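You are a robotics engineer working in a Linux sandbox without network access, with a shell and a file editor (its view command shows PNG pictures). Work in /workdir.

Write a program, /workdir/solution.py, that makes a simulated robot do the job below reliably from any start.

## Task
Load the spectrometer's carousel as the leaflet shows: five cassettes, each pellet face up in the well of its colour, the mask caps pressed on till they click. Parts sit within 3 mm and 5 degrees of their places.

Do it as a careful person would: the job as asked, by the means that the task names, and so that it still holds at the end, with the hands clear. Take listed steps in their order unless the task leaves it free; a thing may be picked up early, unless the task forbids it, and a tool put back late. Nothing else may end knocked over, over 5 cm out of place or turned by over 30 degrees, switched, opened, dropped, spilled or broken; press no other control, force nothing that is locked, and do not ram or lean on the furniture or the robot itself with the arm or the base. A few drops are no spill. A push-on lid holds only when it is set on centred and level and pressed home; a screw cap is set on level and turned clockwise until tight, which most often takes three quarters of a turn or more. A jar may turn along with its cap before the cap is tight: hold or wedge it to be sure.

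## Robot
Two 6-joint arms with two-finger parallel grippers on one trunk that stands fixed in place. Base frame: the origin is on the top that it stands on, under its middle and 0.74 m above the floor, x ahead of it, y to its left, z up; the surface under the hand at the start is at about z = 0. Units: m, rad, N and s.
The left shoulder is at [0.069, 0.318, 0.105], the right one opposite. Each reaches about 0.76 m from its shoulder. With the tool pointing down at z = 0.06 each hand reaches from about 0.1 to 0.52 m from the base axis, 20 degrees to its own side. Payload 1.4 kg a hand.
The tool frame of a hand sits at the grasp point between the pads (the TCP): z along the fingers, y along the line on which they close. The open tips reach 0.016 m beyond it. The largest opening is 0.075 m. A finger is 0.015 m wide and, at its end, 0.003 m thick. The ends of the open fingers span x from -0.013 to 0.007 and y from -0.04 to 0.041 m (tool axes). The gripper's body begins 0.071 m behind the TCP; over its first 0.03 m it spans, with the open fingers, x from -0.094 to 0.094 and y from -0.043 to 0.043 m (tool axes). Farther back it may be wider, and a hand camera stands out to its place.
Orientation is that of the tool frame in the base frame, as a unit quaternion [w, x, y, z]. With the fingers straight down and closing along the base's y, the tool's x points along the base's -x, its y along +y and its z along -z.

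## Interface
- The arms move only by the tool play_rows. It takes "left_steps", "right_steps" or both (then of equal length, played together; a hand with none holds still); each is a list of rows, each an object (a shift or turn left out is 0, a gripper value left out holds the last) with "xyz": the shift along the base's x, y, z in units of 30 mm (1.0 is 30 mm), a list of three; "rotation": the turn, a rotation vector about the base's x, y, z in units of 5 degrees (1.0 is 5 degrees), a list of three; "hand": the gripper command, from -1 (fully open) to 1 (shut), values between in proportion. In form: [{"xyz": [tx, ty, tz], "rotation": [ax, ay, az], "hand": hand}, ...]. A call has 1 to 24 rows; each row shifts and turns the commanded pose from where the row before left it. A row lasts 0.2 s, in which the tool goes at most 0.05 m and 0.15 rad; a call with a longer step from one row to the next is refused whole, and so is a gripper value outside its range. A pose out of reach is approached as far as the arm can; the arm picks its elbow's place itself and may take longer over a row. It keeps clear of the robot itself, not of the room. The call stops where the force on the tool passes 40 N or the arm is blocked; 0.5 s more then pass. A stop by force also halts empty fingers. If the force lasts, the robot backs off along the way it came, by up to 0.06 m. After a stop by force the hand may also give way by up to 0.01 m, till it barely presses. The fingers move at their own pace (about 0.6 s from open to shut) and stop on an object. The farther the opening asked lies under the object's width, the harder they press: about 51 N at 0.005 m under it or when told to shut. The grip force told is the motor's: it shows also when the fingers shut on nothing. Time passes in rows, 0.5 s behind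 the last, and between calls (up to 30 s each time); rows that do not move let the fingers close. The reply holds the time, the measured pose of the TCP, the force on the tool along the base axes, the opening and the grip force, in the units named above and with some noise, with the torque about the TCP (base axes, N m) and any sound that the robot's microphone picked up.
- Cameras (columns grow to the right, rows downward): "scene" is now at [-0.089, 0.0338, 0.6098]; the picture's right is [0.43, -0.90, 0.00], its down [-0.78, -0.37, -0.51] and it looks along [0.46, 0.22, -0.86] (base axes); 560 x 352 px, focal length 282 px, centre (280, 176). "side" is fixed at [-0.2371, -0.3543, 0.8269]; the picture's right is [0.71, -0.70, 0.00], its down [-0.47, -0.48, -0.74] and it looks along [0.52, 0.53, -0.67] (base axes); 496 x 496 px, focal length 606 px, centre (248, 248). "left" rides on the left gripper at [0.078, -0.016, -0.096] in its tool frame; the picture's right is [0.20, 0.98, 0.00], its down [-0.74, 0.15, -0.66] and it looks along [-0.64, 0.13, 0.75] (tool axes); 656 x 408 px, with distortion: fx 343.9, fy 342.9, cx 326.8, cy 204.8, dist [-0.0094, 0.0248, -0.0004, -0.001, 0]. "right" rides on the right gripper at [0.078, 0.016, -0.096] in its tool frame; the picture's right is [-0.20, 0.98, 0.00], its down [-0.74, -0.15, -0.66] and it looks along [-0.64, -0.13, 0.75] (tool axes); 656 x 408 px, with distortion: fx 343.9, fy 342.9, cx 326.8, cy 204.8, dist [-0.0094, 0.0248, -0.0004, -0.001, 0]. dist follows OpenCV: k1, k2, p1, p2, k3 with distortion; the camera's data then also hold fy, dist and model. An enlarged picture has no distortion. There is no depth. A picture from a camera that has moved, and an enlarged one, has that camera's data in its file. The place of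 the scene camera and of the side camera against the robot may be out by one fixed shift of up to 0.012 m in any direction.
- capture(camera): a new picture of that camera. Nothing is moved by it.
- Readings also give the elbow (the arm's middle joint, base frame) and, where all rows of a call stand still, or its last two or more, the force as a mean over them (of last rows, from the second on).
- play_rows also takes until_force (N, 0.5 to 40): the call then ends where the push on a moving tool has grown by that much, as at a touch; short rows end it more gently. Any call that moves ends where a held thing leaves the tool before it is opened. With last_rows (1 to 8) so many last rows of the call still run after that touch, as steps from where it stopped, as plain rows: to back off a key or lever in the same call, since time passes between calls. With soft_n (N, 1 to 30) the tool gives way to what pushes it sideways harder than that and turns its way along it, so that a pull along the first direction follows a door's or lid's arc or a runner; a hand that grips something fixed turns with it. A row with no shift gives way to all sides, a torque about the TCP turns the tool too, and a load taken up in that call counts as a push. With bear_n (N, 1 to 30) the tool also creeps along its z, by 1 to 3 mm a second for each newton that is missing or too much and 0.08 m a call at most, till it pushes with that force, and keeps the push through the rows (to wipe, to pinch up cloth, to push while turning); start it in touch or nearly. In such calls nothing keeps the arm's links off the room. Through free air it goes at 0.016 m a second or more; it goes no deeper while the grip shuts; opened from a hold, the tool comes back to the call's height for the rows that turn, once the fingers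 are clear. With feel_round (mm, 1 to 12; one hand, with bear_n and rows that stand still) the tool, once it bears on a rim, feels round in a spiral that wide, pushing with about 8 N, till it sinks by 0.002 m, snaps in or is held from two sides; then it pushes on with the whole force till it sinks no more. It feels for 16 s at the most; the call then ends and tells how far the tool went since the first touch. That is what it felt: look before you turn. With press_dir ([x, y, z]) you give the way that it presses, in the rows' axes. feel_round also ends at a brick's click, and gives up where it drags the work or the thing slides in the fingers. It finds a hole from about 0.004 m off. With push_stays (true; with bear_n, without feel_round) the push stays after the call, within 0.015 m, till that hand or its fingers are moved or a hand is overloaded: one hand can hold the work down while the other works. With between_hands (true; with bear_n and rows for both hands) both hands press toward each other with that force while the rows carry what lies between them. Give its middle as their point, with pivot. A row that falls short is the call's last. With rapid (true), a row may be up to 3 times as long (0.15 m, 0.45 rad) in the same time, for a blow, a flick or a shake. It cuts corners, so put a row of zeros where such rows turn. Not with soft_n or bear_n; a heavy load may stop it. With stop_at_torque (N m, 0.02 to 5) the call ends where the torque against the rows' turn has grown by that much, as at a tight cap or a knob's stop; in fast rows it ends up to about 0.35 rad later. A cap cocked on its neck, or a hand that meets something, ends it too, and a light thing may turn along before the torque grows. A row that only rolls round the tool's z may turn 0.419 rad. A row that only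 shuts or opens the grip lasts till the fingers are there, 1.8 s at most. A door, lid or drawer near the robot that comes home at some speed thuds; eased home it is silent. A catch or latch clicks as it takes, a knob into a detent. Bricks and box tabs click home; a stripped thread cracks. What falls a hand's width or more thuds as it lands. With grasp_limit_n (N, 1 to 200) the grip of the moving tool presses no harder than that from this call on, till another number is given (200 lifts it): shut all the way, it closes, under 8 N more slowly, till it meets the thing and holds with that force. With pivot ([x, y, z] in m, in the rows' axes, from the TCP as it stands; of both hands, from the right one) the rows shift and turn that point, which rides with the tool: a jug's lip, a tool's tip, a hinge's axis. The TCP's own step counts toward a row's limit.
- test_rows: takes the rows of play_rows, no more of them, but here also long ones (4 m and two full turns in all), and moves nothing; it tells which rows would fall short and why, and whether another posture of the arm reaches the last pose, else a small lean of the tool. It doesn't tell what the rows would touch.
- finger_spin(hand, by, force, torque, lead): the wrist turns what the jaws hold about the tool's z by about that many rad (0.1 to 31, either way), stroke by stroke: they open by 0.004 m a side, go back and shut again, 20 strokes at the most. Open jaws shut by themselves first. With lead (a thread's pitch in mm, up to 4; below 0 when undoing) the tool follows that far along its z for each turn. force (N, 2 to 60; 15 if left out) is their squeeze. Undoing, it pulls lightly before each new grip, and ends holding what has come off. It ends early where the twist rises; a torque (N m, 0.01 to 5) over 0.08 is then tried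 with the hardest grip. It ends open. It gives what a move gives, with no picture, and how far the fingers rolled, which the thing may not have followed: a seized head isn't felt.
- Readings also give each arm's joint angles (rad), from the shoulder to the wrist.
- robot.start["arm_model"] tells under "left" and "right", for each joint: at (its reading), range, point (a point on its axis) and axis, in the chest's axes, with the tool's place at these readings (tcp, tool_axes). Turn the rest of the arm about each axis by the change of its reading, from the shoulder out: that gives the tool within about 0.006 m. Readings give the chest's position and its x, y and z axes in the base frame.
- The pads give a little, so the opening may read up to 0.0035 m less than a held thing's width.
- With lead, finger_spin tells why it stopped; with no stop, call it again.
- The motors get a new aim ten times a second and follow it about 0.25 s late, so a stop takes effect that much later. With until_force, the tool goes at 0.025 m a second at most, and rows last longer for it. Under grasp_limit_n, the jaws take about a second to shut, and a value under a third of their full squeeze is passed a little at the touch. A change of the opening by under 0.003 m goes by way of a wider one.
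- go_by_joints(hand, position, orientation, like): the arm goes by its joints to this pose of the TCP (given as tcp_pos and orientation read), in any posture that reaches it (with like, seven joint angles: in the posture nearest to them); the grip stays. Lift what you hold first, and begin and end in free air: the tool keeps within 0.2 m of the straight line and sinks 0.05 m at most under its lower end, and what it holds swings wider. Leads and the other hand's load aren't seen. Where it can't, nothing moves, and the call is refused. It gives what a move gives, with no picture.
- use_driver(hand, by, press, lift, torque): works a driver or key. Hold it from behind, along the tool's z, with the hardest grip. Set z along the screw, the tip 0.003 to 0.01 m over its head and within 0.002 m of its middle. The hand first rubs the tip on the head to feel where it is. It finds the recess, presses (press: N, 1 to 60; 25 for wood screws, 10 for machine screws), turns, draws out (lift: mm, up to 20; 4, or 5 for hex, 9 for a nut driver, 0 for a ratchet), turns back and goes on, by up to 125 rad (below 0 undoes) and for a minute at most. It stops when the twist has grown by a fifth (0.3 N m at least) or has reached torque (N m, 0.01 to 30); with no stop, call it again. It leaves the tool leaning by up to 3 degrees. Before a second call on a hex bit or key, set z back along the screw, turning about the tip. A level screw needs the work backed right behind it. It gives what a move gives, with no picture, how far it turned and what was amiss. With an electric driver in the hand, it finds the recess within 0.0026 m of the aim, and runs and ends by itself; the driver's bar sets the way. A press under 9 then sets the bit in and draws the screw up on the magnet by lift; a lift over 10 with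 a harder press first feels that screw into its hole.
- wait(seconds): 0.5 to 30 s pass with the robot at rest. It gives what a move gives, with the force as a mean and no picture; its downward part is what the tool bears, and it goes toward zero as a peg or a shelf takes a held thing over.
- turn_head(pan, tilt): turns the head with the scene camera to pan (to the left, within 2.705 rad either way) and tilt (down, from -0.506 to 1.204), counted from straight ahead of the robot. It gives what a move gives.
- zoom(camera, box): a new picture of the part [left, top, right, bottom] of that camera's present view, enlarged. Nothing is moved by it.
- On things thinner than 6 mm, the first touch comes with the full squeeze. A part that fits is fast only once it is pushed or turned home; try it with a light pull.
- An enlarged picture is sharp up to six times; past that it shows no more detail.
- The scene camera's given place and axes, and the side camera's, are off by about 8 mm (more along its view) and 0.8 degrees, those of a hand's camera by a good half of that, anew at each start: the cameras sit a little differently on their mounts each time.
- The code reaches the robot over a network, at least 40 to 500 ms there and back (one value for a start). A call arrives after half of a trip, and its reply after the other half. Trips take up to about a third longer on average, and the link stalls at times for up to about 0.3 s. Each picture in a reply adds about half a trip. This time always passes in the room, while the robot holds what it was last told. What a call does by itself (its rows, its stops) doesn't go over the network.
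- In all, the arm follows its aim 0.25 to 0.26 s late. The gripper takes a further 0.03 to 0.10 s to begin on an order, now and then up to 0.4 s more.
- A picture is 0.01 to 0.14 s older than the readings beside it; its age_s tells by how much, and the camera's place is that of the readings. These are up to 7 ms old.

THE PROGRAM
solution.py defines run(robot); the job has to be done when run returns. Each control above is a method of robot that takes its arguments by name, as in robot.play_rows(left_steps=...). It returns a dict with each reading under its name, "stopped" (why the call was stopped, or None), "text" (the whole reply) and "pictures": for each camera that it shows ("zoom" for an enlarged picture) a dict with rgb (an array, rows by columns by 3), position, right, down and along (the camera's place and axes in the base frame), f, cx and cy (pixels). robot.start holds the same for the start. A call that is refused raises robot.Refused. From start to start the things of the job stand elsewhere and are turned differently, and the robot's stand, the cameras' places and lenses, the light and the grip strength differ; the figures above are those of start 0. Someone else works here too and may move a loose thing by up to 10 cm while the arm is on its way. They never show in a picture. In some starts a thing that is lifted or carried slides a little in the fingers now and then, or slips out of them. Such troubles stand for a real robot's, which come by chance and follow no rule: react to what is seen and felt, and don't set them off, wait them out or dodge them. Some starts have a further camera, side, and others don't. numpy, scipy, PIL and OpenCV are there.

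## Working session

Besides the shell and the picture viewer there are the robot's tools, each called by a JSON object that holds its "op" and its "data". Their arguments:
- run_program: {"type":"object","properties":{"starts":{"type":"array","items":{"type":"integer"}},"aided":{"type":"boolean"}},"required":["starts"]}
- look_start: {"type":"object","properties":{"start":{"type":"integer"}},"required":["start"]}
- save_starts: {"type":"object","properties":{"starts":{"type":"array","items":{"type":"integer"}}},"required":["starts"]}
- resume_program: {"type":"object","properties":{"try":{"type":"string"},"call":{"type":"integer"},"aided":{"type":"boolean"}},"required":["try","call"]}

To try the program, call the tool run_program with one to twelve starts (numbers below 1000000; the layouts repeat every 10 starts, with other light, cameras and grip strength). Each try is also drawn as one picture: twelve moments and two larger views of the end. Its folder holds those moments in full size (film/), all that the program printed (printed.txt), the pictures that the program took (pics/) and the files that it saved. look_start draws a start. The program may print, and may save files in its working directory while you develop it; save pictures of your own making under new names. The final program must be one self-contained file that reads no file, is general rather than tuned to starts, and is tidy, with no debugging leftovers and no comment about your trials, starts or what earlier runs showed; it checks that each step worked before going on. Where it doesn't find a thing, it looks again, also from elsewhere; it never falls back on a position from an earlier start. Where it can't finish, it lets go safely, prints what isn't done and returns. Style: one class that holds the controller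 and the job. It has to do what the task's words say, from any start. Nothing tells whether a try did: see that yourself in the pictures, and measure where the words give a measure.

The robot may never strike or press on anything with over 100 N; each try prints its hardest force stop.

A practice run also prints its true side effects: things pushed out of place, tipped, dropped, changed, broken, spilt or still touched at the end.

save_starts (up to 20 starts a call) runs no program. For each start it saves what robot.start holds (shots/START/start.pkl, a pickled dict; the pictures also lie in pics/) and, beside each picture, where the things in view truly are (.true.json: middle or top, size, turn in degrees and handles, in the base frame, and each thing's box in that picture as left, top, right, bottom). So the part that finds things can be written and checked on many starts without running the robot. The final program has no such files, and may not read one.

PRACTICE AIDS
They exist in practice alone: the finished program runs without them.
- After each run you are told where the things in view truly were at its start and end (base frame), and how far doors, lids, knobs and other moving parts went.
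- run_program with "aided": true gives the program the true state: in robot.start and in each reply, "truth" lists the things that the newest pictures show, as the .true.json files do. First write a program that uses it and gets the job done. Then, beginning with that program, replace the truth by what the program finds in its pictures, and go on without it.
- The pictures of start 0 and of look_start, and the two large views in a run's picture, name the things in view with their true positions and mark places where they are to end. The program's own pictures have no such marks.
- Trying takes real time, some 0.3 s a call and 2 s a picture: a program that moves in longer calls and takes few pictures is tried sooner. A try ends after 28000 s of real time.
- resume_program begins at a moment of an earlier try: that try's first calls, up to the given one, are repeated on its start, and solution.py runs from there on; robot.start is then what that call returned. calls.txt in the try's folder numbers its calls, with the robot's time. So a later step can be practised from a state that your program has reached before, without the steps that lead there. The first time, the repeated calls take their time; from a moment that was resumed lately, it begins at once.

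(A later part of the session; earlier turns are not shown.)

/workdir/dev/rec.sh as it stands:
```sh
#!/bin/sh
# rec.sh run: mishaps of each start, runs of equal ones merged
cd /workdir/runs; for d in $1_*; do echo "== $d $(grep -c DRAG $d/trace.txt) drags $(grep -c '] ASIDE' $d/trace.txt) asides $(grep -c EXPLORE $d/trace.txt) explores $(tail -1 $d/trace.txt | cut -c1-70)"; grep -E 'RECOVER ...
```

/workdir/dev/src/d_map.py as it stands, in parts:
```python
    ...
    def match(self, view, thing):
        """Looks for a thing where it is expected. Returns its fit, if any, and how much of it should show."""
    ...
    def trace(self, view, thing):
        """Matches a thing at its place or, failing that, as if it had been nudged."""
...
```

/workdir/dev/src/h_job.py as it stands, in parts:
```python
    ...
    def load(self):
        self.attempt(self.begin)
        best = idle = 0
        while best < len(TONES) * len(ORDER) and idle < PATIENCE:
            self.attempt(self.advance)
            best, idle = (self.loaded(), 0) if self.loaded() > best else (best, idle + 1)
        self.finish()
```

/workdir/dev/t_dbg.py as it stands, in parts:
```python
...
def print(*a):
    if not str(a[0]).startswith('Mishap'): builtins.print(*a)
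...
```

{"op": "run_program", "data": {"starts": [107,60,61,62,63,64,65,66,68,69], "aided": true}}

```text
start 107: the program ran to its end; ended at 1121 s after 725 calls; force stops 0; side effects: none; picture: runs/044_start107/film.png
truly, at the start (base frame, m): cassette body middle [0.606, 0.481, 0.016], turned 118.0 degrees; pellet support middle [0.448, 0.366, 0.02], turned -158.0 degrees; red ore pellet middle [0.132, -0.046, 0.006], turned -164.0 degrees; cassette body middle [0.231, 0.319, 0.016], turned -90.0 degrees; pellet support middle [0.561, 0.395, 0.02], turned 1.0 degrees; white ore pellet middle [0.328, 0.016, 0.006], turned -135.0 degrees; cassette body middle [0.77, 0.451, 0.016], turned 2.0 degrees; pellet support middle [0.719, 0.526, 0.02], turned -74.0 degrees; orange ore pellet middle [0.016, 0.149, 0.006], turned 92.0 degrees; cassette body middle [0.343, 0.43, 0.016], turned 108.0 degrees; pellet support middle [0.572, 0.297, 0.02], turned -118.0 degrees; black ore pellet middle [0.222, -0.153, 0.006], turned -81.0 degrees; cassette body middle [0.662, 0.31, 0.016], turned -43.0 degrees; pellet support middle [0.513, 0.445, 0.02], turned 57.0 degrees; green ore pellet middle [-0.121, 0.007, 0.006], turned -11.0 degrees; mask cap middle [0.226, 0.115, 0.015], turned 123.0 degrees
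truly, at the end (base frame, m): cassette body middle [0.396, 0.265, 0.038], turned 95.0 degrees; pellet support middle [0.434, 0.19, 0.046], turned 177.0 degrees; red ore pellet middle [0.314, 0.252, 0.068], turned -93.0 degrees; cassette body middle [0.433, 0.191, 0.038], turned -143.0 degrees; pellet support middle [0.396, 0.265, 0.046], turned -16.0 degrees; white ore pellet middle [0.302, 0.169, 0.068], turned -106.0 degrees; cassette body middle [0.315, 0.251, 0.038], turned -27.0 degrees; pellet support middle [0.315, 0.252, 0.046], turned -104.0 degrees; orange ore pellet middle [0.375, 0.133, 0.068], turned -141.0 degrees; cassette body middle [0.375, 0.133, 0.038], turned 55.0 degrees; pellet support middle [0.302, 0.169, 0.046], turned -144.0 degrees; black ore pellet middle [0.434, 0.191, 0.068], turned -27.0 degrees; cassette body middle [0.302, 0.169, 0.038], turned -71.0 degrees; pellet support middle [0.375, 0.133, 0.046], turned 21.0 degrees; green ore pellet middle [0.396, 0.265, 0.068], turned 77.0 degrees; mask cap middle [0.396, 0.265, 0.062], turned 150.0 degrees
[725 v85] END stacks [4, 4, 4, 4, 4] real 1650 sim 1121

start 60: the program ran to its end; ended at 1197 s after 757 calls; force stops 0; side effects: none; picture: runs/044_start60/film.png
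truly, at the start (base frame, m): cassette body middle [0.195, 0.449, 0.016], turned 84.0 degrees; pellet support middle [0.309, 0.548, 0.02], turned -110.0 degrees; red ore pellet middle [0.114, 0.092, 0.006], turned -127.0 degrees; cassette body middle [0.311, 0.653, 0.016], turned -99.0 degrees; pellet support middle [0.454, 0.652, 0.02], turned -24.0 degrees; white ore pellet middle [0.342, -0.016, 0.006], turned -166.0 degrees; cassette body middle [0.219, 0.687, 0.016], turned -163.0 degrees; pellet support middle [0.114, 0.51, 0.02], turned 167.0 degrees; orange ore pellet middle [0.449, 0.301, 0.006], turned -168.0 degrees; cassette body middle [0.304, 0.471, 0.016], turned -119.0 degrees; pellet support middle [0.433, 0.72, 0.02], turned 152.0 degrees; black ore pellet middle [0.242, 0.046, 0.006], turned 112.0 degrees; cassette body middle [0.399, 0.473, 0.016], turned 77.0 degrees; pellet support middle [0.281, 0.769, 0.02], turned 156.0 degrees; green ore pellet middle [0.314, 0.178, 0.006], turned 65.0 degrees; mask cap middle [0.145, 0.175, 0.015], turned 150.0 degrees
truly, at the end (base frame, m): cassette body middle [0.372, 0.258, 0.038], turned 3.0 degrees; pellet support middle [0.371, 0.34, 0.046], turned -150.0 degrees; red ore pellet middle [0.245, 0.301, 0.068], turned -39.0 degrees; cassette body middle [0.245, 0.301, 0.038], turned -137.0 degrees; pellet support middle [0.293, 0.366, 0.046], turned -30.0 degrees; white ore pellet middle [0.293, 0.234, 0.068], turned -134.0 degrees; cassette body middle [0.293, 0.366, 0.038], turned 144.0 degrees; orange ore pellet middle [0.371, 0.259, 0.068], turned -176.0 degrees; cassette body middle [0.372, 0.341, 0.038], turned -168.0 degrees; pellet support middle [0.245, 0.301, 0.046], turned 141.0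 degrees; black ore pellet middle [0.372, 0.34, 0.068], turned 176.0 degrees; cassette body middle [0.293, 0.234, 0.038], turned 33.0 degrees; pellet support middle [0.293, 0.234, 0.046], turned 36.0 degrees; green ore pellet middle [0.293, 0.366, 0.068], turned 169.0 degrees; mask cap middle [0.372, 0.258, 0.062], turned 164.0 degrees; mask cap middle [0.245, 0.301, 0.062], turned -38.0 degrees
[266 v37] DROP support from [285.8 226.  127.5] carousel [313.  293.4  22. ]
[354 v49]    !! None | ['heard: thud']
[355 v49] DROP support from [289.9 366.1 128.7] carousel [312.9 293.2  22. ]
[609 v79] DROP cap from [328.3 194.7 130.3] carousel [312.8 293.2  22. ]
[668 v86] DROP cap from [240.6 -65.   91.1] carousel [312.8 293.1  22. ]
[757 v93] END stacks [4, 4, 4, 4, 4] real 1777 sim 1197

start 61: the program ran to its end; ended at 1836 s after 1040 calls; force stops 0; side effects: none; picture: runs/044_start61/film.png
truly, at the start (base frame, m): cassette body middle [0.451, 0.387, 0.016], turned -122.0 degrees; pellet support middle [0.513, 0.569, 0.02], turned 114.0 degrees; red ore pellet middle [0.134, -0.252, 0.006], turned -136.0 degrees; cassette body middle [0.82, 0.413, 0.016], turned 171.0 degrees; pellet support middle [0.612, 0.2, 0.02], turned 144.0 degrees; white ore pellet middle [0.106, -0.053, 0.006], turned 104.0 degrees; cassette body middle [0.652, 0.47, 0.016], turned -3.0 degrees; pellet support middle [0.788, 0.568, 0.02], turned -37.0 degrees; orange ore pellet middle [0.237, 0.076, 0.006], turned 21.0 degrees; cassette body middle [0.608, 0.398, 0.016], turned 137.0 degrees; pellet support middle [0.591, 0.275, 0.02], turned -29.0 degrees; black ore pellet middle [0.318, 0.093, 0.006], turned 32.0 degrees; cassette body middle [0.504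, 0.316, 0.016], turned 171.0 degrees; pellet support middle [0.709, 0.351, 0.02], turned 109.0 degrees; green ore pellet middle [0.337, -0.19, 0.006], turned 119.0 degrees; mask cap middle [0.301, 0.243, 0.015], turned -34.0 degrees
truly, at the end (base frame, m): cassette body middle [0.445, 0.133, 0.038], turned -37.0 degrees; pellet support middle [0.504, 0.19, 0.046], turned 60.0 degrees; red ore pellet middle [0.386, 0.251, 0.068], turned -2.0 degrees; cassette body middle [0.385, 0.251, 0.038], turned 138.0 degrees; pellet support middle [0.446, 0.133, 0.046], turned 150.0 degrees; white ore pellet middle [0.372, 0.17, 0.068], turned 153.0 degrees; cassette body middle [0.372, 0.17, 0.038], turned -52.0 degrees; pellet support middle [0.372, 0.17, 0.046], turned 35.0 degrees; orange ore pellet middle [0.446, 0.133, 0.068], turned 79.0 degrees; cassette body middle [0.466, 0.264, 0.038], turned 122.0 degrees; pellet support middle [0.386, 0.251, 0.046], turned -28.0 degrees; black ore pellet middle [0.504, 0.189, 0.068], turned 37.0 degrees; cassette body middle [0.503, 0.19, 0.038], turned 106.0 degrees; pellet support middle [0.466, 0.264, 0.046], turned 92.0 degrees; green ore pellet middle [0.466, 0.264, 0.068], turned 174.0 degrees; mask cap middle [0.445, 0.133, 0.062], turned 6.0 degrees
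[80 v18] DROP body from [484.3 201.1 101.2] carousel [428.  203.3  22. ]
[292 v42] DROP body from [639.5 386.7  93.3] carousel [428.3 203.3  22. ]
[400 v55] DROP support from [577.8 276.  109.3] carousel [428.3 203.3  22. ]
[699 v95] DROP pellet from [226.2  85.   80.6] carousel [428.3 203.5  22. ]
[1040 v132] END stacks [4, 4, 4, 4, 4] real 2458 sim 1836

start 62: the program ran to its end; ended at 1828 s after 1088 calls; force stops 0; side effects: none; picture: runs/044_start62/film.png
truly, at the start (base frame, m): cassette body middle [0.491, 0.39, 0.016], turned 141.0 degrees; pellet support middle [0.673, 0.416, 0.02], turned -112.0 degrees; red ore pellet middle [0.04, 0.082, 0.006], turned -123.0 degrees; cassette body middle [0.586, 0.338, 0.016], turned 1.0 degrees; pellet support middle [0.822, 0.387, 0.02], turned -79.0 degrees; white ore pellet middle [0.206, 0.106, 0.006], turned 102.0 degrees; cassette body middle [0.629, 0.494, 0.016], turned -2.0 degrees; pellet support middle [0.733, 0.472, 0.02], turned -177.0 degrees; orange ore pellet middle [0.316, -0.218, 0.006], turned 108.0 degrees; cassette body middle [0.691, 0.564, 0.016], turned -112.0 degrees; pellet support middle [0.713, 0.303, 0.02], turned -52.0 degrees; black ore pellet middle [0.298, -0.096, 0.006], turned 139.0 degrees; cassette body middle [0.327, 0.395, 0.016], turned -43.0 degrees; pellet support middle [0.58, 0.156, 0.02], turned -56.0 degrees; green ore pellet middle [0.347, 0.118, 0.006], turned -7.0 degrees; mask cap middle [0.29, 0.261, 0.015], turned 153.0 degrees
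truly, at the end (base frame, m): cassette body middle [0.445, 0.132, 0.038], turned 107.0 degrees; pellet support middle [0.445, 0.132, 0.046], turned -174.0 degrees; red ore pellet middle [0.386, 0.252, 0.068], turned 2.0 degrees; cassette body middle [0.467, 0.265, 0.038], turned 2.0 degrees; pellet support middle [0.385, 0.252, 0.046], turned 37.0 degrees; white ore pellet middle [0.372, 0.17, 0.068], turned 132.0 degrees; cassette body middle [0.372, 0.17, 0.038], turned -53.0 degrees; pellet support middle [0.372, 0.17, 0.046], turned 126.0 degrees; orange ore pellet middle [0.446, 0.131, 0.068], turned 154.0 degrees; cassette body middle [0.385, 0.252, 0.038], turned -123.0 degrees; pellet support middle [0.467, 0.265, 0.046], turned -38.0 degrees; black ore pellet middle [0.504, 0.191, 0.068], turned -177.0 degrees; cassette body middle [0.504, 0.19, 0.038], turned -75.0 degrees; pellet support middle [0.504, 0.191, 0.046], turned -44.0 degrees; green ore pellet middle [0.466, 0.265, 0.068], turned -61.0 degrees; mask cap middle [0.445, 0.132, 0.062], turned 149.0 degrees
[247 v36] DROP body from [619.5 535.4  92.4] carousel [443.7 204.1  22. ]
[640 v91] DROP support from [388.6 254.1 156.9] carousel [444.2 203.7  22. ]
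[767 v106] DROP pellet from [ 372.  -160.6  113.9] carousel [444.1 203.5  22. ]
[1036 v138] DROP cap from [488.4  62.2  80.1] carousel [444.  203.6  22. ]
[1088 v142] END stacks [4, 4, 4, 4, 4] real 2494 sim 1828

start 63: the program ran to its end; ended at 1803 s after 907 calls; force stops 0; side effects: none; picture: runs/044_start63/film.png
truly, at the start (base frame, m): cassette body middle [0.194, 0.365, 0.016], turned -26.0 degrees; pellet support middle [0.441, 0.525, 0.02], turned -146.0 degrees; red ore pellet middle [0.422, -0.185, 0.006], turned 162.0 degrees; cassette body middle [0.448, 0.783, 0.016], turned -156.0 degrees; pellet support middle [0.161, 0.725, 0.02], turned 68.0 degrees; white ore pellet middle [0.218, -0.112, 0.006], turned 110.0 degrees; cassette body middle [0.135, 0.606, 0.016], turned 175.0 degrees; pellet support middle [0.223, 0.591, 0.02], turned 104.0 degrees; orange ore pellet middle [0.259, 0.141, 0.006], turned 3.0 degrees; cassette body middle [0.417, 0.676, 0.016], turned -33.0 degrees; pellet support middle [0.455, 0.345, 0.02], turned -125.0 degrees; black ore pellet middle [0.282, 0.038, 0.006], turned 122.0 degrees; cassette body middle [0.304, 0.731, 0.016], turned 36.0 degrees; pellet support middle [0.265, 0.518, 0.02], turned 138.0 degrees; green ore pellet middle [0.416, -0.116, 0.006], turned -11.0 degrees; mask cap middle [0.133, -0.086, 0.015], turned -51.0 degrees
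truly, at the end (base frame, m): cassette body middle [0.372, 0.342, 0.038], turned 3.0 degrees; pellet support middle [0.293, 0.234, 0.046], turned 146.0 degrees; red ore pellet middle [0.245, 0.301, 0.068], turned -95.0 degrees; cassette body middle [0.245, 0.301, 0.038], turned -157.0 degrees; pellet support middle [0.293, 0.367, 0.046], turned 16.0 degrees; white ore pellet middle [0.293, 0.235, 0.068], turned 153.0 degrees; cassette body middle [0.371, 0.259, 0.038], turned 120.0 degrees; pellet support middle [0.372, 0.342, 0.046], turned 19.0 degrees; orange ore pellet middle [0.37, 0.259, 0.068], turned 26.0 degrees; cassette body middle [0.293, 0.366, 0.038], turned -93.0 degrees; pellet support middle [0.245, 0.301, 0.046], turned -133.0 degrees; black ore pellet middle [0.372, 0.342, 0.068], turned -179.0 degrees; cassette body middle [0.293, 0.234, 0.038], turned -73.0 degrees; pellet support middle [0.371, 0.259, 0.046], turned 71.0 degrees; green ore pellet middle [0.294, 0.367, 0.068], turned 62.0 degrees; mask cap middle [0.372, 0.342, 0.062], turned 21.0 degrees
[124 v23] DROP body from [137.  601.5  84.4] carousel [318.  305.7  22. ]
[235 v44] DROP body from [304.4 729.1  84.4] carousel [317.4 305.7  22. ]
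[313 v52] DROP body from [445.4 784.3  91. ] carousel [317.3 305.6  22. ]
[432 v66]    !! stopped in row 9 (left hand): the held thing left the tool; the commanded pose is now the measured one | []
[817 v109] DROP cap from [443.3 450.8  88.9] carousel [317.3 305.2  22. ]
[907 v119] END stacks [4, 4, 4, 4, 4] real 2347 sim 1803

start 64: the program ran to its end; ended at 1680 s after 947 calls; force stops 0; side effects: none; picture: runs/044_start64/film.png
truly, at the start (base frame, m): cassette body middle [0.487, 0.138, 0.016], turned 78.0 degrees; pellet support middle [0.51, 0.416, 0.02], turned 150.0 degrees; red ore pellet middle [0.069, -0.05, 0.006], turned 84.0 degrees; cassette body middle [0.41, 0.365, 0.016], turned -16.0 degrees; pellet support middle [0.673, 0.582, 0.02], turned 164.0 degrees; white ore pellet middle [0.199, 0.202, 0.006], turned -130.0 degrees; cassette body middle [0.212, 0.292, 0.016], turned 48.0 degrees; pellet support middle [0.674, 0.412, 0.02], turned -19.0 degrees; orange ore pellet middle [0.369, -0.151, 0.006], turned -176.0 degrees; cassette body middle [0.743, 0.47, 0.016], turned 125.0 degrees; pellet support middle [0.424, 0.515, 0.02], turned 150.0 degrees; black ore pellet middle [-0.117, -0.034, 0.006], turned 142.0 degrees; cassette body middle [0.406, 0.008, 0.016], turned 118.0 degrees; pellet support middle [0.515, 0.247, 0.02], turned -28.0 degrees; green ore pellet middle [0.065, 0.113, 0.006], turned 155.0 degrees; mask cap middle [0.179, -0.216, 0.015], turned -4.0 degrees
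truly, at the end (base frame, m): cassette body middle [0.302, 0.17, 0.038], turned 80.0 degrees; pellet support middle [0.395, 0.264, 0.046], turned 121.0 degrees; red ore pellet middle [0.315, 0.252, 0.068], turned 142.0 degrees; cassette body middle [0.375, 0.133, 0.038], turned -54.0 degrees; pellet support middle [0.302, 0.17, 0.046], turned 138.0 degrees; white ore pellet middle [0.302, 0.17, 0.068], turned -153.0 degrees; cassette body middle [0.434, 0.191, 0.038], turned 4.0 degrees; pellet support middle [0.315, 0.252, 0.046], turned -115.0 degrees; orange ore pellet middle [0.375, 0.132, 0.068], turned -157.0 degrees; cassette body middle [0.314, 0.252, 0.038], turned 125.0 degrees; pellet support middle [0.434, 0.191, 0.046], turned 83.0 degrees; black ore pellet middle [0.435, 0.191, 0.068], turned -175.0 degrees; cassette body middle [0.395, 0.264, 0.038], turned 122.0 degrees; pellet support middle [0.375, 0.133, 0.046], turned -41.0 degrees; green ore pellet middle [0.395, 0.264, 0.068], turned -80.0 degrees; mask cap middle [0.314, 0.252, 0.062], turned 70.0 degrees
[118 v22] DROP body from [400.3   9.2  84.7] carousel [366.1 195.1  22. ]
[345 v46] DROP support from [391.1 256.1 125.3] carousel [366.5 194.8  22. ]
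[396 v52]    !! stopped in row 9 (left hand): the held thing left the tool; the commanded pose is now the measured one | []
[619 v79] DROP pellet from [ 62.9 114.5  78.7] carousel [366.4 194.5  22. ]
[947 v123] END stacks [4, 4, 4, 4, 4] real 2396 sim 1680

start 65: the program ran to its end; ended at 1648 s after 984 calls; force stops 0; side effects: none; picture: runs/044_start65/film.png
truly, at the start (base frame, m): cassette body middle [0.28, -0.021, 0.016], turned -41.0 degrees; pellet support middle [0.261, 0.077, 0.02], turned -42.0 degrees; red ore pellet middle [0.503, -0.113, 0.006], turned -25.0 degrees; cassette body middle [0.04, -0.109, 0.016], turned 48.0 degrees; pellet support middle [0.156, 0.025, 0.02], turned -171.0 degrees; white ore pellet middle [0.53, -0.179, 0.006], turned 70.0 degrees; cassette body middle [0.182, -0.217, 0.016], turned -176.0 degrees; pellet support middle [0.101, -0.068, 0.02], turned -6.0 degrees; orange ore pellet middle [0.754, -0.403, 0.006], turned 28.0 degrees; cassette body middle [-0.042, 0.202, 0.016], turned -137.0 degrees; pellet support middle [0.19, 0.096, 0.02], turned -86.0 degrees; black ore pellet middle [0.566, -0.515, 0.006], turned 117.0 degrees; cassette body middle [0.401, 0.018, 0.016], turned -13.0 degrees; pellet support middle [0.277, 0.194, 0.02], turned -131.0 degrees; green ore pellet middle [0.602, -0.23, 0.006], turned 12.0 degrees; mask cap middle [0.634, -0.311, 0.015], turned 24.0 degrees
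truly, at the end (base frame, m): cassette body middle [0.396, -0.193, 0.038], turned -134.0 degrees; pellet support middle [0.396, -0.194, 0.046], turned -164.0 degrees; red ore pellet middle [0.314, -0.18, 0.068], turned -23.0 degrees; cassette body middle [0.375, -0.062, 0.038], turned 11.0 degrees; pellet support middle [0.375, -0.062, 0.046], turned 153.0 degrees; white ore pellet middle [0.396, -0.194, 0.068], turned 72.0 degrees; cassette body middle [0.433, -0.12, 0.038], turned -144.0 degrees; pellet support middle [0.433, -0.121, 0.046], turned -60.0 degrees; orange ore pellet middle [0.433, -0.121, 0.068], turned 61.0 degrees; cassette body middle [0.314, -0.18, 0.038], turned 127.0 degrees; pellet support middle [0.302, -0.099, 0.046], turned -93.0 degrees; black ore pellet middle [0.375, -0.062, 0.068], turned 36.0 degrees; cassette body middle [0.302, -0.099, 0.038], turned -27.0 degrees; pellet support middle [0.314, -0.18, 0.046], turned -124.0 degrees; green ore pellet middle [0.303, -0.099, 0.068], turned 45.0 degrees; mask cap middle [0.302, -0.099, 0.062], turned 74.0 degrees
[108 v22] DROP body from [375.6 -60.3  81.7] carousel [ 370.5 -124.1   22. ]
[370 v52] DROP support from [ 397.3 -180.1  146.8] carousel [ 370.9 -124.3   22. ]
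[493 v67] DROP support from [ 313.4 -176.5  125. ] carousel [ 371.1 -124.5   22. ]
[652 v87] DROP pellet from [376.7 -56.8 107.3] carousel [ 371.3 -124.7   22. ]
[984 v123] END stacks [4, 4, 4, 4, 4] real 2397 sim 1648

start 66: the program ran to its end; ended at 1888 s after 1156 calls; force stops 0; side effects: none; picture: runs/044_start66/film.png
truly, at the start (base frame, m): cassette body middle [0.273, 0.176, 0.016], turned -175.0 degrees; pellet support middle [0.442, 0.566, 0.02], turned -66.0 degrees; red ore pellet middle [0.074, 0.163, 0.006], turned 74.0 degrees; cassette body middle [0.28, 0.402, 0.016], turned 62.0 degrees; pellet support middle [0.575, 0.374, 0.02], turned 90.0 degrees; white ore pellet middle [0.242, -0.14, 0.006], turned -152.0 degrees; cassette body middle [0.442, 0.401, 0.016], turned -156.0 degrees; pellet support middle [0.674, 0.576, 0.02], turned 82.0 degrees; orange ore pellet middle [0.434, 0.145, 0.006], turned -119.0 degrees; cassette body middle [0.634, 0.678, 0.016], turned -78.0 degrees; pellet support middle [0.675, 0.379, 0.02], turned -158.0 degrees; black ore pellet middle [0.117, 0.352, 0.006], turned 141.0 degrees; cassette body middle [0.499, 0.228, 0.016], turned -15.0 degrees; pellet support middle [0.629, 0.491, 0.02], turned 38.0 degrees; green ore pellet middle [0.166, 0.136, 0.006], turned -70.0 degrees; mask cap middle [-0.035, -0.105, 0.015], turned 86.0 degrees
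truly, at the end (base frame, m): cassette body middle [0.395, 0.335, 0.038], turned 150.0 degrees; pellet support middle [0.432, 0.262, 0.046], turned -106.0 degrees; red ore pellet middle [0.314, 0.322, 0.068], turned 148.0 degrees; cassette body middle [0.433, 0.262, 0.038], turned 33.0 degrees; pellet support middle [0.396, 0.335, 0.046], turned 96.0 degrees; white ore pellet middle [0.301, 0.241, 0.068], turned -99.0 degrees; cassette body middle [0.375, 0.203, 0.038], turned 152.0 degrees; pellet support middle [0.314, 0.322, 0.046], turned 53.0 degrees; orange ore pellet middle [0.375, 0.203, 0.068], turned -94.0 degrees; cassette body middle [0.301, 0.24, 0.038], turned -145.0 degrees; pellet support middle [0.301, 0.241, 0.046], turned -142.0 degrees; black ore pellet middle [0.432, 0.262, 0.068], turned 172.0 degrees; cassette body middle [0.314, 0.322, 0.038], turned 20.0 degrees; pellet support middle [0.375, 0.203, 0.046], turned -7.0 degrees; green ore pellet middle [0.396, 0.335, 0.068], turned -40.0 degrees; mask cap middle [0.301, 0.24, 0.062], turned 138.0 degrees
[117 v23] DROP body from [270.5 410.8  84.4] carousel [363.7 279.2  22. ]
[348 v48] DROP support from [397.4 340.5 148.9] carousel [364.3 279.5  22. ]
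[476 v63] DROP support from [306.9 325.7 126.7] carousel [364.3 279.5  22. ]
[757 v95] DROP pellet from [456.6 262.9 112.9] carousel [364.2 279.4  22. ]
[1156 v138] END stacks [4, 4, 4, 4, 4] real 2606 sim 1888

start 68: the program ran to its end; ended at 1515 s after 965 calls; force stops 0; side effects: none; picture: runs/044_start68/film.png
truly, at the start (base frame, m): cassette body middle [0.641, 0.25, 0.016], turned -101.0 degrees; pellet support middle [0.63, 0.521, 0.02], turned -52.0 degrees; red ore pellet middle [0.309, -0.166, 0.006], turned 40.0 degrees; cassette body middle [0.316, 0.47, 0.016], turned 99.0 degrees; pellet support middle [0.414, 0.33, 0.02], turned -101.0 degrees; white ore pellet middle [0.554, 0.163, 0.006], turned 5.0 degrees; cassette body middle [0.44, 0.466, 0.016], turned -106.0 degrees; pellet support middle [0.631, 0.419, 0.02], turned 160.0 degrees; orange ore pellet middle [0.157, 0.138, 0.006], turned -121.0 degrees; cassette body middle [0.499, 0.392, 0.016], turned -58.0 degrees; pellet support middle [0.517, 0.226, 0.02], turned 103.0 degrees; black ore pellet middle [0.262, -0.22, 0.006], turned -10.0 degrees; cassette body middle [0.758, 0.478, 0.016], turned 167.0 degrees; pellet support middle [0.234, 0.33, 0.02], turned -135.0 degrees; green ore pellet middle [0.089, -0.054, 0.006], turned -47.0 degrees; mask cap middle [0.242, 0.085, 0.015], turned 85.0 degrees
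truly, at the end (base frame, m): cassette body middle [0.301, 0.169, 0.038], turned -128.0 degrees; pellet support middle [0.315, 0.25, 0.046], turned -96.0 degrees; red ore pellet middle [0.315, 0.251, 0.068], turned 90.0 degrees; cassette body middle [0.433, 0.191, 0.038], turned 46.0 degrees; pellet support middle [0.374, 0.132, 0.046], turned -177.0 degrees; white ore pellet middle [0.301, 0.17, 0.068], turned 27.0 degrees; cassette body middle [0.375, 0.133, 0.038], turned -161.0 degrees; pellet support middle [0.301, 0.17, 0.046], turned 102.0 degrees; orange ore pellet middle [0.375, 0.133, 0.068], turned -108.0 degrees; cassette body middle [0.396, 0.263, 0.038], turned -87.0 degrees; pellet support middle [0.396, 0.264, 0.046], turned 105.0 degrees; black ore pellet middle [0.433, 0.192, 0.068], turned 44.0 degrees; cassette body middle [0.315, 0.25, 0.038], turned 151.0 degrees; pellet support middle [0.433, 0.192, 0.046], turned 176.0 degrees; green ore pellet middle [0.396, 0.264, 0.068], turned 36.0 degrees; mask cap middle [0.433, 0.191, 0.062], turned 111.0 degrees
[207 v31] DROP body from [692.9 449.7  91.8] carousel [372.2 196.4  22. ]
[381 v50] DROP support from [635.6 415.  113.7] carousel [372.1 196.5  22. ]
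[656 v82] DROP cap from [161.2 250.8  88.4] carousel [372.  196.4  22. ]
[833 v110]    !! None | ['heard: thud']
[834 v110] DROP cap from [341.7 115.4 143.2] carousel [371.7 196.3  22. ]
[965 v124] END stacks [4, 4, 4, 4, 4] real 2123 sim 1514

start 69: the program ran to its end; ended at 1589 s after 910 calls; force stops 0; side effects: none; picture: runs/044_start69/film.png
truly, at the start (base frame, m): cassette body middle [0.239, -0.263, 0.016], turned 149.0 degrees; pellet support middle [0.219, 0.138, 0.02], turned 23.0 degrees; red ore pellet middle [0.678, -0.571, 0.006], turned -56.0 degrees; cassette body middle [0.207, -0.1, 0.016], turned -57.0 degrees; pellet support middle [0.37, -0.086, 0.02], turned -95.0 degrees; white ore pellet middle [0.401, -0.348, 0.006], turned -28.0 degrees; cassette body middle [0.416, 0.006, 0.016], turned -19.0 degrees; pellet support middle [0.297, -0.154, 0.02], turned 31.0 degrees; orange ore pellet middle [0.529, -0.29, 0.006], turned -101.0 degrees; cassette body middle [0.114, 0.115, 0.016], turned -51.0 degrees; pellet support middle [0.541, -0.131, 0.02], turned 22.0 degrees; black ore pellet middle [0.434, -0.505, 0.006], turned 132.0 degrees; cassette body middle [0.283, 0.084, 0.016], turned -135.0 degrees; pellet support middle [0.139, 0.023, 0.02], turned -152.0 degrees; green ore pellet middle [0.614, -0.217, 0.006], turned 161.0 degrees; mask cap middle [0.536, -0.552, 0.015], turned 150.0 degrees
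truly, at the end (base frame, m): cassette body middle [0.503, -0.19, 0.038], turned -178.0 degrees; pellet support middle [0.466, -0.264, 0.046], turned -42.0 degrees; red ore pellet middle [0.385, -0.25, 0.068], turned -16.0 degrees; cassette body middle [0.445, -0.132, 0.038], turned -117.0 degrees; pellet support middle [0.445, -0.132, 0.046], turned -107.0 degrees; white ore pellet middle [0.466, -0.264, 0.068], turned -47.0 degrees; cassette body middle [0.385, -0.25, 0.038], turned -52.0 degrees; pellet support middle [0.503, -0.19, 0.046], turned 43.0 degrees; orange ore pellet middle [0.503, -0.19, 0.068], turned -47.0 degrees; cassette body middle [0.466, -0.263, 0.038], turned -138.0 degrees; pellet support middle [0.372, -0.17, 0.046], turned 4.0 degrees; black ore pellet middle [0.446, -0.132, 0.068], turned -179.0 degrees; cassette body middle [0.372, -0.17, 0.038], turned -164.0 degrees; pellet support middle [0.385, -0.25, 0.046], turned 117.0 degrees; green ore pellet middle [0.373, -0.17, 0.068], turned 145.0 degrees; mask cap middle [0.445, -0.132, 0.062], turned 152.0 degrees
[94 v19] DROP body from [ 198.5 -113.7   85.4] carousel [ 432.1 -207.1   22. ]
[245 v36] DROP support from [135.5  10.6 105.6] carousel [ 432.4 -207.3   22. ]
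[433 v58] DROP pellet from [ 462.1 -128.   109.3] carousel [ 432.3 -207.4   22. ]
[621 v78] DROP cap from [ 529.9 -554.6   90.9] carousel [ 432.3 -207.4   22. ]
Not sure: the cap in the white well was pressed down, but no click was heard.
[910 v109] END stacks [4, 4, 4, 4, 4] real 2227 sim 1589
```

```bash
cd /workdir/dev; for d in ../runs/044_*; do echo -n "$(basename $d) $(grep -c 'heard: snap\|heard: click' $d/trace.txt); "; done; echo; grep -n -A16 "INSERT cap white" ../runs/044_start69/trace.txt | cut -c1-190 | head -70; ./rec.sh 044 100 10
```

```text
044_start107 5; 044_start60 5; 044_start61 5; 044_start62 5; 044_start63 5; 044_start64 5; 044_start65 5; 044_start66 5; 044_start68 5; 044_start69 5; 
395:[741 v92] INSERT cap white well[ 463.9 -269.8]
396-[741 v92]   lookouts [array([-0. ,  0. , 50.7]), array([-8.5, 34. , 90.7]), array([20.7, 41.2, 50.7])] 0.1s
397-[746 v93]   look right seen 4 new [] lost [] missing []
398-[751 v94]   look right seen 6 new [] lost [] missing []
399-[751 v94]   hold dfoot [ 0.   0.3 -0.8] daxis [-0.2  0.   0.2] at [ 452.6 -238.6  152.8] 
400-[755 v94]   settle [-2.1  1.1 -2.5] -> [-0.1 -0.3 -0. ] in 3
401-[756 v94]   entered [-0.5 -1.1 15.2] (mouth 21)
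402-[759 v94]   settle [-1.2  1.1 -1.1] -> [0.2 0.2 0.1] in 2
403-[760 v94]   entered [ 0.3 -0.2  8. ] (mouth 8)
404-[760 v94]   before press: snapped False body truth[ 466. -265.   38.] tilt 0
405-[765 v94]   seated [-5.5 -1.6 -4.7] snap False F [0.2, -0.1, 20.8] 
406-[766 v94]   before press: snapped False body truth[ 467. -264.   38.] tilt 0
407-[771 v94]   seated [-4.9 -3.1 -5. ] snap False F [2.3, 1.5, 19.3] 
408-[772 v94]    ~ play_rows ['heard: snap']
409-[775 v95]   look right seen 6 new [] lost [] missing []
410-[775 v95]   check off [-1.   0.2] lean [ 0.3 -0.1] q 0.91 
411-[775 v95] PICK right cap[ 731.5 -349.2] cost 5.4 lean 0.90 open 69 q [-5. 59. 52. 15. -3.  2.] ASIDE
== 044_start107 3 drags 4 asides 0 explores [725 v85] END stacks [4, 4, 4, 4, 4] real 1650 sim 1121
== 044_start60 0 drags 2 asides 4 explores [757 v93] END stacks [4, 4, 4, 4, 4] real 1777 sim 1197
  [268v37] the left arm stopped: dropped for practice 
  [354v49] !! None | ['heard: thud'] 
  [357v49] the left arm stopped: dropped for practice x3
== 044_start61 9 drags 12 asides 9 explores [1040 v132] END stacks [4, 4, 4, 4, 4] real 2458 sim 1836
  [82v18] the left arm stopped: dropped for practice x3
  [465v70] a support lies otherwise than it seemed 
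  [543v80] a support isn't where it was 
  [701v95] the left arm stopped: dropped for practice 
  [812v108] the left arm stopped: it fell short x2
== 044_start62 8 drags 16 asides 9 explores [1088 v142] END stacks [4, 4, 4, 4, 4] real 2494 sim 1828
  [249v36] the left arm stopped: dropped for practice 
  [556v84] a support isn't where it was 
  [642v91] the left arm stopped: dropped for practice 
  [669v96] a support lies otherwise than it seemed 
  [769v106] the left arm stopped: dropped for practice x2
== 044_start63 0 drags 9 asides 11 explores [907 v119] END stacks [4, 4, 4, 4, 4] real 2347 sim 1803
  [126v23] the left arm stopped: dropped for practice x3
  [432v66] !! stopped in row 9 (left hand): the held thing left the tool; the commanded pose is now the measure 
  [434v66] the left arm stopped: stopped in row 9 (left hand): the held thing left the tool; the commanded pose 
  [446v68] a support lies otherwise than it seemed x2
  [819v109] the left arm stopped: dropped for practice 
== 044_start64 3 drags 12 asides 6 explores [947 v123] END stacks [4, 4, 4, 4, 4] real 2396 sim 1680
  [120v22] the left arm stopped: dropped for practice x2
  [396v52] !! stopped in row 9 (left hand): the held thing left the tool; the commanded pose is now the measure 
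  [398v52] the left arm stopped: stopped in row 9 (left hand): the held thing left the tool; the commanded pose 
  [434v57] a support lies otherwise than it seemed 
  [621v79] the left arm stopped: dropped for practice 
== 044_start65 4 drags 10 asides 8 explores [984 v123] END stacks [4, 4, 4, 4, 4] real 2397 sim 1648
  [110v22] the right arm stopped: dropped for practice 
  [247v40] the right arm stopped: it fell short 
  [346v50] a support isn't where it was 
  [372v52] the right arm stopped: dropped for practice x3
== 044_start66 10 drags 19 asides 7 explores [1156 v138] END stacks [4, 4, 4, 4, 4] real 2606 sim 1888
  [119v23] the left arm stopped: dropped for practice x3
  [701v90] left hand would fall short: row 19 (row 19: the arm would meet the robot's body; short by 0.003 m an 
  [720v91] left hand would fall short: row 8 (row 8: the arm would meet the robot's body; short by 0.007 m and  
  [759v95] the left arm stopped: dropped for practice 
  [869v108] the left arm stopped: it fell short 
== 044_start68 2 drags 10 asides 7 explores [965 v124] END stacks [4, 4, 4, 4, 4] real 2123 sim 1514
  [209v31] the left arm stopped: dropped for practice 
  [233v33] the hand doesn't come to rest at a body 
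  [292v40] a support isn't where it was 
  [383v50] the left arm stopped: dropped for practice 
  [410v55] a support isn't where it was 
  [576v73] the left arm stopped: it fell short 
  [658v82] the left arm stopped: dropped for practice 
  [833v110] !! None | ['heard: thud'] 
  [836v110] the left arm stopped: dropped for practice 
== 044_start69 3 drags 7 asides 5 explores [910 v109] END stacks [4, 4, 4, 4, 4] real 2227 sim 1589
  [96v19] the right arm stopped: dropped for practice x2
  [269v40] a support isn't where it was 
  [299v44] a support lies otherwise than it seemed 
  [435v58] the right arm stopped: dropped for practice x2
```

```bash
cd /workdir/dev; python3 - <<'E'
import glob,re,numpy as np
tot=0; F=[]; 
for d in sorted(glob.glob('/workdir/runs/0[34]*/trace.txt')):
    T=open(d).read().split('\n'); n=int(d.split('/')[-2][:3])
    if n<33: continue
    for i,l in enumerate(T):
        if 'before press' in l:
            s=next(x for x in T[i+1:i+8] if 'seated' in x) if any('seated' in x for x in T[i+1:i+8]) else ''
            if not s: continue
            tot+=1; a=int(re.match(r'\[(\d+)',l)[1]); b=int(re.match(r'\[(\d+)',s)[1]); sn=[int(re.match(r'\[(\d+)',x)[1])-a for x in T[i+1:i+8] if 'heard: snap' in x]
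            F.append(sn[0] if sn else -1 if 'False' in l else 0)
            if 'snap False' in s: print(d.split('/')[-2],s[:110],'| then',[x[:40] for x in T[i+1:i+9] if 'heard' in x])
print(tot,np.unique(F,return_counts=True))
E
python3 - <<'E'
import pickle,numpy as np
np.set_printoptions(precision=1,suppress=True,linewidth=200)
C=pickle.load(open('/workdir/runs/044_start69/calls.pkl','rb'))
for n,tag,rows,r in C:
    if 759<=n<=774: print(n,rows,np.array(r['right_tcp_pos'])*1e3,np.degrees(r['right_joint angles']),r['right_ft_force'],r['right_torque'],r['right_opening'],r['right_finger_force'])
E
grep -n "PICK\|held w" /workdir/runs/044_start69/trace.txt | sed -n '/\[7[23][0-9] /p' | cut -c1-170
```

```text
040_start89 [639 v80]   seated [ 4.8 -1.1  8.3] snap False F [0.8, 0.3, 1.7]  | then []
040_start89 [918 v119]   seated [-3.5 -2.4 -3.3] snap False F [-1.7, -0.7, 21.2]  | then []
040_start89 [923 v119]   seated [-6.1 -1.6 -4.4] snap False F [1.0, 0.4, 22.7]  | then []
044_start60 [739 v92]   seated [-3.9 -4.6  1.6] snap False F [0.7, 0.9, 17.7]  | then ["[745 v92]    ~ play_rows ['heard: snap']"]
044_start69 [765 v94]   seated [-5.5 -1.6 -4.7] snap False F [0.2, -0.1, 20.8]  | then ["[772 v94]    ~ play_rows ['heard: snap']"]
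044_start69 [771 v94]   seated [-4.9 -3.1 -5. ] snap False F [2.3, 1.5, 19.3]  | then ["[772 v94]    ~ play_rows ['heard: snap']"]
241 (array([-1,  0,  1,  2,  3,  4,  5,  6, 11, 12]), array([  3,  14,  39, 141,  29,   5,   6,   2,   1,   1]))
759 3 [ 456.7 -264.5   90. ] [  1.8   5.4   0.  112.2  25.6  80.   -7.5] [-1.0, 0.2, -0.9] [0.0, -0.08, -0.02] 0.0537 53.4
760 6 [ 456.6 -264.3   86.5] [  1.8   5.9   0.  112.2  25.6  80.1  -7.5] [-1.8, -0.6, 0.5] [-0.02, 0.04, -0.04] 0.0537 53.7
761 4 [ 458.2 -264.5   86. ] [  1.7   5.9   0.  112.6  24.6  79.9  -7.5] [1.0, 0.2, 4.8] [-0.18, 0.18, -0.08] 0.0537 53.9
762 3 [ 457.7 -264.    85.5] [  1.9   5.9   0.  112.7  24.7  80.1  -7.5] [-1.5, 0.4, 2.9] [-0.08, -0.06, -0.03] 0.0537 53.8
763 3 [ 456.7 -264.1   83.8] [  2.    6.    0.  112.8  24.9  80.3  -7.5] [0.4, -1.2, 7.9] [-0.16, -0.18, 0.02] 0.0537 54.0
764 3 [ 455.  -265.    81.6] [  1.9   6.2   0.  112.9  25.2  80.5  -7.7] [2.7, -0.7, 15.0] [-0.32, -0.04, -0.02] 0.0537 53.8
765 4 [ 452.  -266.2   74. ] [  2.    6.9   0.  113.3  25.4  80.8  -8.1] [0.2, -0.1, 20.8] [-0.4, -0.31, -0.04] 0.0537 53.2
766 8 [ 455.1 -263.3   88. ] [  1.8   5.4   0.  112.5  25.7  79.7  -7.7] [-1.7, -0.9, 0.3] [0.02, 0.0, 0.03] 0.0537 53.4
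767 5 [ 458.8 -264.8   85.7] [  1.7   6.    0.  112.6  24.6  79.9  -7.6] [1.2, -0.6, 5.5] [-0.14, 0.22, 0.01] 0.0537 53.4
768 3 [ 458.  -264.    85.3] [  1.9   6.    0.  112.6  24.7  80.   -7.6] [-1.0, -0.3, 4.7] [-0.08, -0.03, 0.04] 0.0537 53.3
769 3 [ 457.1 -264.6   83.5] [  1.8   6.1   0.  112.7  24.9  80.2  -7.7] [-0.6, -0.4, 9.6] [-0.14, -0.07, -0.02] 0.0537 53.8
770 3 [ 455.2 -266.4   81.6] [  1.7   6.2   0.  112.8  25.2  80.4  -7.8] [0.4, 0.6, 14.8] [-0.3, -0.1, -0.05] 0.0537 53.5
771 4 [ 452.6 -267.4   73.6] [  1.8   7.    0.  113.2  25.3  80.7  -8.5] [2.3, 1.5, 19.3] [-0.43, -0.17, -0.05] 0.0537 53.6
772 4 [ 454.9 -265.9   76.8] [  1.8   6.8   0.  113.1  24.9  80.4  -8.4] [-1.9, 0.3, 1.3] [0.07, 0.04, 0.06] 0.0537 53.0
773 1 [ 455.1 -266.2   77. ] [  1.8   6.8   0.  113.1  24.9  80.4  -8.4] [-1.1, -0.1, 0.8] [0.01, -0.04, -0.01] 0.0686 0.0
774 9 [ 453.8 -266.1  120.5] [  1.8   4.4   0.  105.8  34.2  80.4  -8.4] [-3.1, 1.4, -1.5] [0.0, -0.05, -0.01] 0.0686 0.0
388:[729 v91] PICK right cap[ 647.1 -288.3] cost 2.1 lean 0.60 open 69 q [ -2.  52.  55.  39. -16. -17.]
```

```bash
cd /workdir/dev; grep -n "INSERT cap\|heard\|END\|RECOVER" ../runs/040_start89/trace.txt | tail -22 | cut -c1-150; grep -B12 -A8 "^\[923 " ../runs/040_start89/trace.txt | cut -c1-170; cat > u13.py <<'E'
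import glob,re,pickle,sys,numpy as np
np.set_printoptions(precision=1,suppress=True,linewidth=200)
for d in sorted(glob.glob('/workdir/runs/0[34]*/trace.txt')):
    T=open(d).read().split('\n'); n=int(d.split('/')[-2][:3])
    if n<int(sys.argv[1]): continue
    try: C={c[0]:c for c in pickle.load(open(d.replace('trace.txt','calls.pkl'),'rb'))}
    except Exception: continue
    for i,l in enumerate(T):
        if 'before press' in l:
            s=[x for x in T[i+1:i+8] if 'seated' in x]
            if not s: continue
            a=int(re.match(r'\[(\d+)',l)[1]); b=int(re.match(r'\[(\d+)',s[0])[1]); sn=[int(re.match(r'\[(\d+)',x)[1])-a for x in T[i+1:i+8] if 'heard: snap' in x]
            arm=max(('left','right'),key=lambda k:C[a][3][k+'_finger_force']); 
            if b-a>=int(sys.argv[2]):
                P=np.array([C[k][3][arm+'_tcp_pos'] for k in range(a,b+2) if k in C])*1e3; F=np.array([C[k][3][arm+'_ft_force'] for k in range(a,b+2) if k in C])
                ent=[x for x in T[i-3:i] if 'entered' in x]; q=C[a][3][arm+'_orientation']; lean=np.degrees(np.arccos(-(1-2*(q[1]**2+q[2]**2))))
                print(d.split('/')[-2],a,'snap@',sn,ent[-1].split('entered')[1][:18] if ent else '','lean %.0f'%lean,'dz',P[1:,2]-P[0,2],'F',F[1:,2].round(),'dxy',P[-2,:2]-P[0,:2])
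E
python3 u13.py 37 4 | cut -c1-200
```

```text
22:[63 v16] RECOVER RuntimeError: a body isn't where it was
305:[547 v72] INSERT cap orange well[ 511.8 -189.4]
313:[568 v74]    ~ play_rows ['heard: snap']
326:[589 v76] INSERT cap black well[ 453.8 -131.1]
335:[603 v77]    ~ play_rows ['heard: snap']
346:[620 v79] INSERT cap white well[ 474.3 -262.7]
358:[639 v80] RECOVER RuntimeError: the right arm stopped: stopped in row 4 (right hand): the arm was blocked; the commanded pose is now the measured 
359:[640 v80] INSERT cap white well[ 474.2 -262.7]
369:[661 v82]    ~ play_rows ['heard: snap']
391:[704 v87] INSERT cap green well[ 380.2 -168.5]
395:[708 v87] RECOVER RuntimeError: the right arm stopped: stopped in row 15 (right hand): the held thing left the tool; the commanded pose is now the
442:[824 v111] RECOVER RuntimeError: a cap needs another grasp
461:[861 v115] INSERT cap green well[ 380.2 -168.4]
470:[881 v116]    ~ play_rows ['heard: snap']
471:[881 v116]    !! stopped in row 3 (right hand): the force on the tool passed its limit at 40 N (the readings are from after the stop); the command
472:[881 v116]    ?? "clock: 1565.8\nleft_tcp_pos: [0.1742, 0.2483, 0.1628]\nleft_orientation: [0.129, 0.194, 0.972, -0.031]\nleft_ft_force: [0.3, 1.6
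475:[883 v116] RECOVER RuntimeError: the right arm stopped: stopped in row 3 (right hand): the force on the tool passed its limit at 40 N (the reading
476:[884 v116] INSERT cap green well[ 380.2 -168.4]
624:[1321 v216] END stacks [4, 4, 3, 4, 4] real 2875 sim 2373
[884 v116]   lookouts [array([29.4,  6.2, 50.7]), array([-0. , -0. , 90.7]), array([  7.2, -34.2,  50.7])] 0.2s
[889 v117]   look right seen 3 new [] lost [] missing ['cap']
[894 v118]   look right seen 3 new [] lost [] missing ['cap']
[899 v119]   look right seen 5 new [] lost [] missing ['cap']
[899 v119]   hold dfoot [-0.2 -0.  -0.5] daxis [ 0.  0. -0.] at [ 383.5 -201.5  108.8] 
[906 v119]   settle [-3.2 -2.6 -4.6] -> [-0.4  0.4 -0. ] in 6
[907 v119]   entered [-0.4  0.  14.4] (mouth 21)
[913 v119]   settle [-0.7 -1.3 -4.3] -> [0.  0.3 0. ] in 5
[914 v119]   entered [-0.8 -0.2  1.4] (mouth 8)
[914 v119]   before press: snapped False body truth[ 372. -170.   38.] tilt 0
[918 v119]   seated [-3.5 -2.4 -3.3] snap False F [-1.7, -0.7, 21.2] 
[919 v119]   before press: snapped False body truth[ 372. -170.   38.] tilt 0
[923 v119]   seated [-6.1 -1.6 -4.4] snap False F [1.0, 0.4, 22.7] 
[927 v120]   look right seen 8 new [] lost [] missing ['cap']
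[927 v120]   check off [-0.3  0.5] lean [ 0.2 -0. ] q 0.94 
[927 v120] EXPLORE ['cap']
[933 v121]   look right seen 0 new [] lost [] missing ['cap']
[933 v121] EXPLORE ['cap']
[944 v122]   look scene seen 0 new  lost [] missing ['cap']
[946 v123]   look scene seen 1 new  lost [] missing ['cap']
[948 v124]   look scene seen 0 new  lost [] missing ['cap']
037_start46 798 snap@ [4]  [ 1.3 -0.2  6.9]  lean 25 dz [-1.6 -1.8 -6.3 -9.5 -6.7] F [ 4.  4.  8. 14.  2.] dxy [-6.2  1.4]
037_start64 699 snap@ [4]  [0.3 0.1 8.4] (mo lean 26 dz [ -0.9  -1.   -2.  -10.3  -8.4] F [ 4.  4.  9. 11.  1.] dxy [-4.8  0.4]
037_start73 560 snap@ [5]  [0.6 0.3 8.5] (mo lean 27 dz [  0.5   0.7  -0.8  -2.7 -11.2  -7.7] F [ 6.  2.  7. 12. 11.  2.] dxy [-7.2  0. ]
037_start78 583 snap@ [5]  [ 0.2 -0.6  8. ]  lean 30 dz [ -0.4  -0.4  -2.   -4.3 -17.8 -11.1] F [ 6.  7. 11. 17. 19.  5.] dxy [-7.7 -1.4]
037_start78 656 snap@ [5]  [0.2 1.2 8.2] (mo lean 35 dz [  0.1   0.2  -1.6  -3.7 -14.8  -8.8] F [ 5.  7. 10. 13. 16.  3.] dxy [-8.3 -1.6]
040_start87 584 snap@ [4]  [ 0.2 -0.1  8.8]  lean 11 dz [-0.2 -0.3 -1.  -9.2 -8. ] F [ 5.  4. 11. 12.  1.] dxy [-1.1  1.2]
040_start88 658 snap@ [5]  [ 0.1 -0.1  7.6]  lean 23 dz [  0.2  -0.3  -1.8  -3.9 -14.1  -9.1] F [ 7.  3.  9. 15. 19.  2.] dxy [-4.3 -2.2]
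040_start89 632 snap@ []  [ 0.5 -0.2  7.8]  lean 41 dz [ 0.1 -0.3 -2.  -4.9 -1.3 36.2] F [ 4.  5. 10. 15.  4. -0.] dxy [ 3.  -1.4]
040_start89 876 snap@ [5, 5, 5]  [ 1.  -0.1  8.5]  lean 19 dz [-0.6 -0.7 -1.5 -3.  -8.9 30.7] F [ 6.  4.  8. 14.  2. -2.] dxy [-2.4  0.4]
040_start89 914 snap@ []  [-0.8 -0.2  1.4]  lean 18 dz [-0.9 -1.8 -2.7 -4.9 -0.1] F [ 4. 10. 14. 21. -3.] dxy [-2.6 -2. ]
040_start89 919 snap@ []  [-0.8 -0.2  1.4]  lean 18 dz [-0.8 -1.8 -2.6 -5.4 -0.5] F [ 4.  9. 16. 23.  4.] dxy [-3.7 -1.8]
041_start94 770 snap@ [6]  [0.9 0.  7.9] (mo lean 25 dz [-1.3 -1.3 -1.3 -1.5 -5.8 -8.7 -7.3] F [ 5.  3.  2.  3.  7. 14.  1.] dxy [-5.2 -0.3]
042_start54 782 snap@ [4]  [ 0.2 -0.4  8.8]  lean 20 dz [-0.8 -0.9 -2.1 -9.7 -8.2] F [ 4.  4.  8. 13.  2.] dxy [-3.7  0.1]
042_start76 1082 snap@ [4]  [2.  0.6 8. ] (mo lean 15 dz [-1.8 -1.7 -2.2 -7.6 -7.2] F [ 4.  4.  9. 12.  1.] dxy [-4.1 -1.5]
044_start60 734 snap@ [11]  [ 1.8 -1.5  7.7]  lean 33 dz [ 0.3  0.3 -1.6 -3.3 -6.1 -1.2] F [ 6.  4.  6. 14. 18. -0.] dxy [-5.3 -3.4]
044_start60 740 snap@ [5]  [ 1.8 -1.5  7.7]  lean 33 dz [ -3.4  -3.7  -5.3  -7.8 -11.9  -6.3] F [ 2.  4.  6. 14. 19.  2.] dxy [-7.3 -4.1]
044_start69 760 snap@ [12]  [ 0.3 -0.2  8. ]  lean 38 dz [ -0.5  -1.   -2.7  -4.9 -12.5   1.5] F [ 5.  3.  8. 15. 21.  0.] dxy [-4.6 -1.9]
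044_start69 766 snap@ [6]  [ 0.3 -0.2  8. ]  lean 38 dz [ -2.3  -2.7  -4.5  -6.4 -14.4 -11.2] F [ 6.  5. 10. 15. 19.  1.] dxy [-2.5 -4.1]
```

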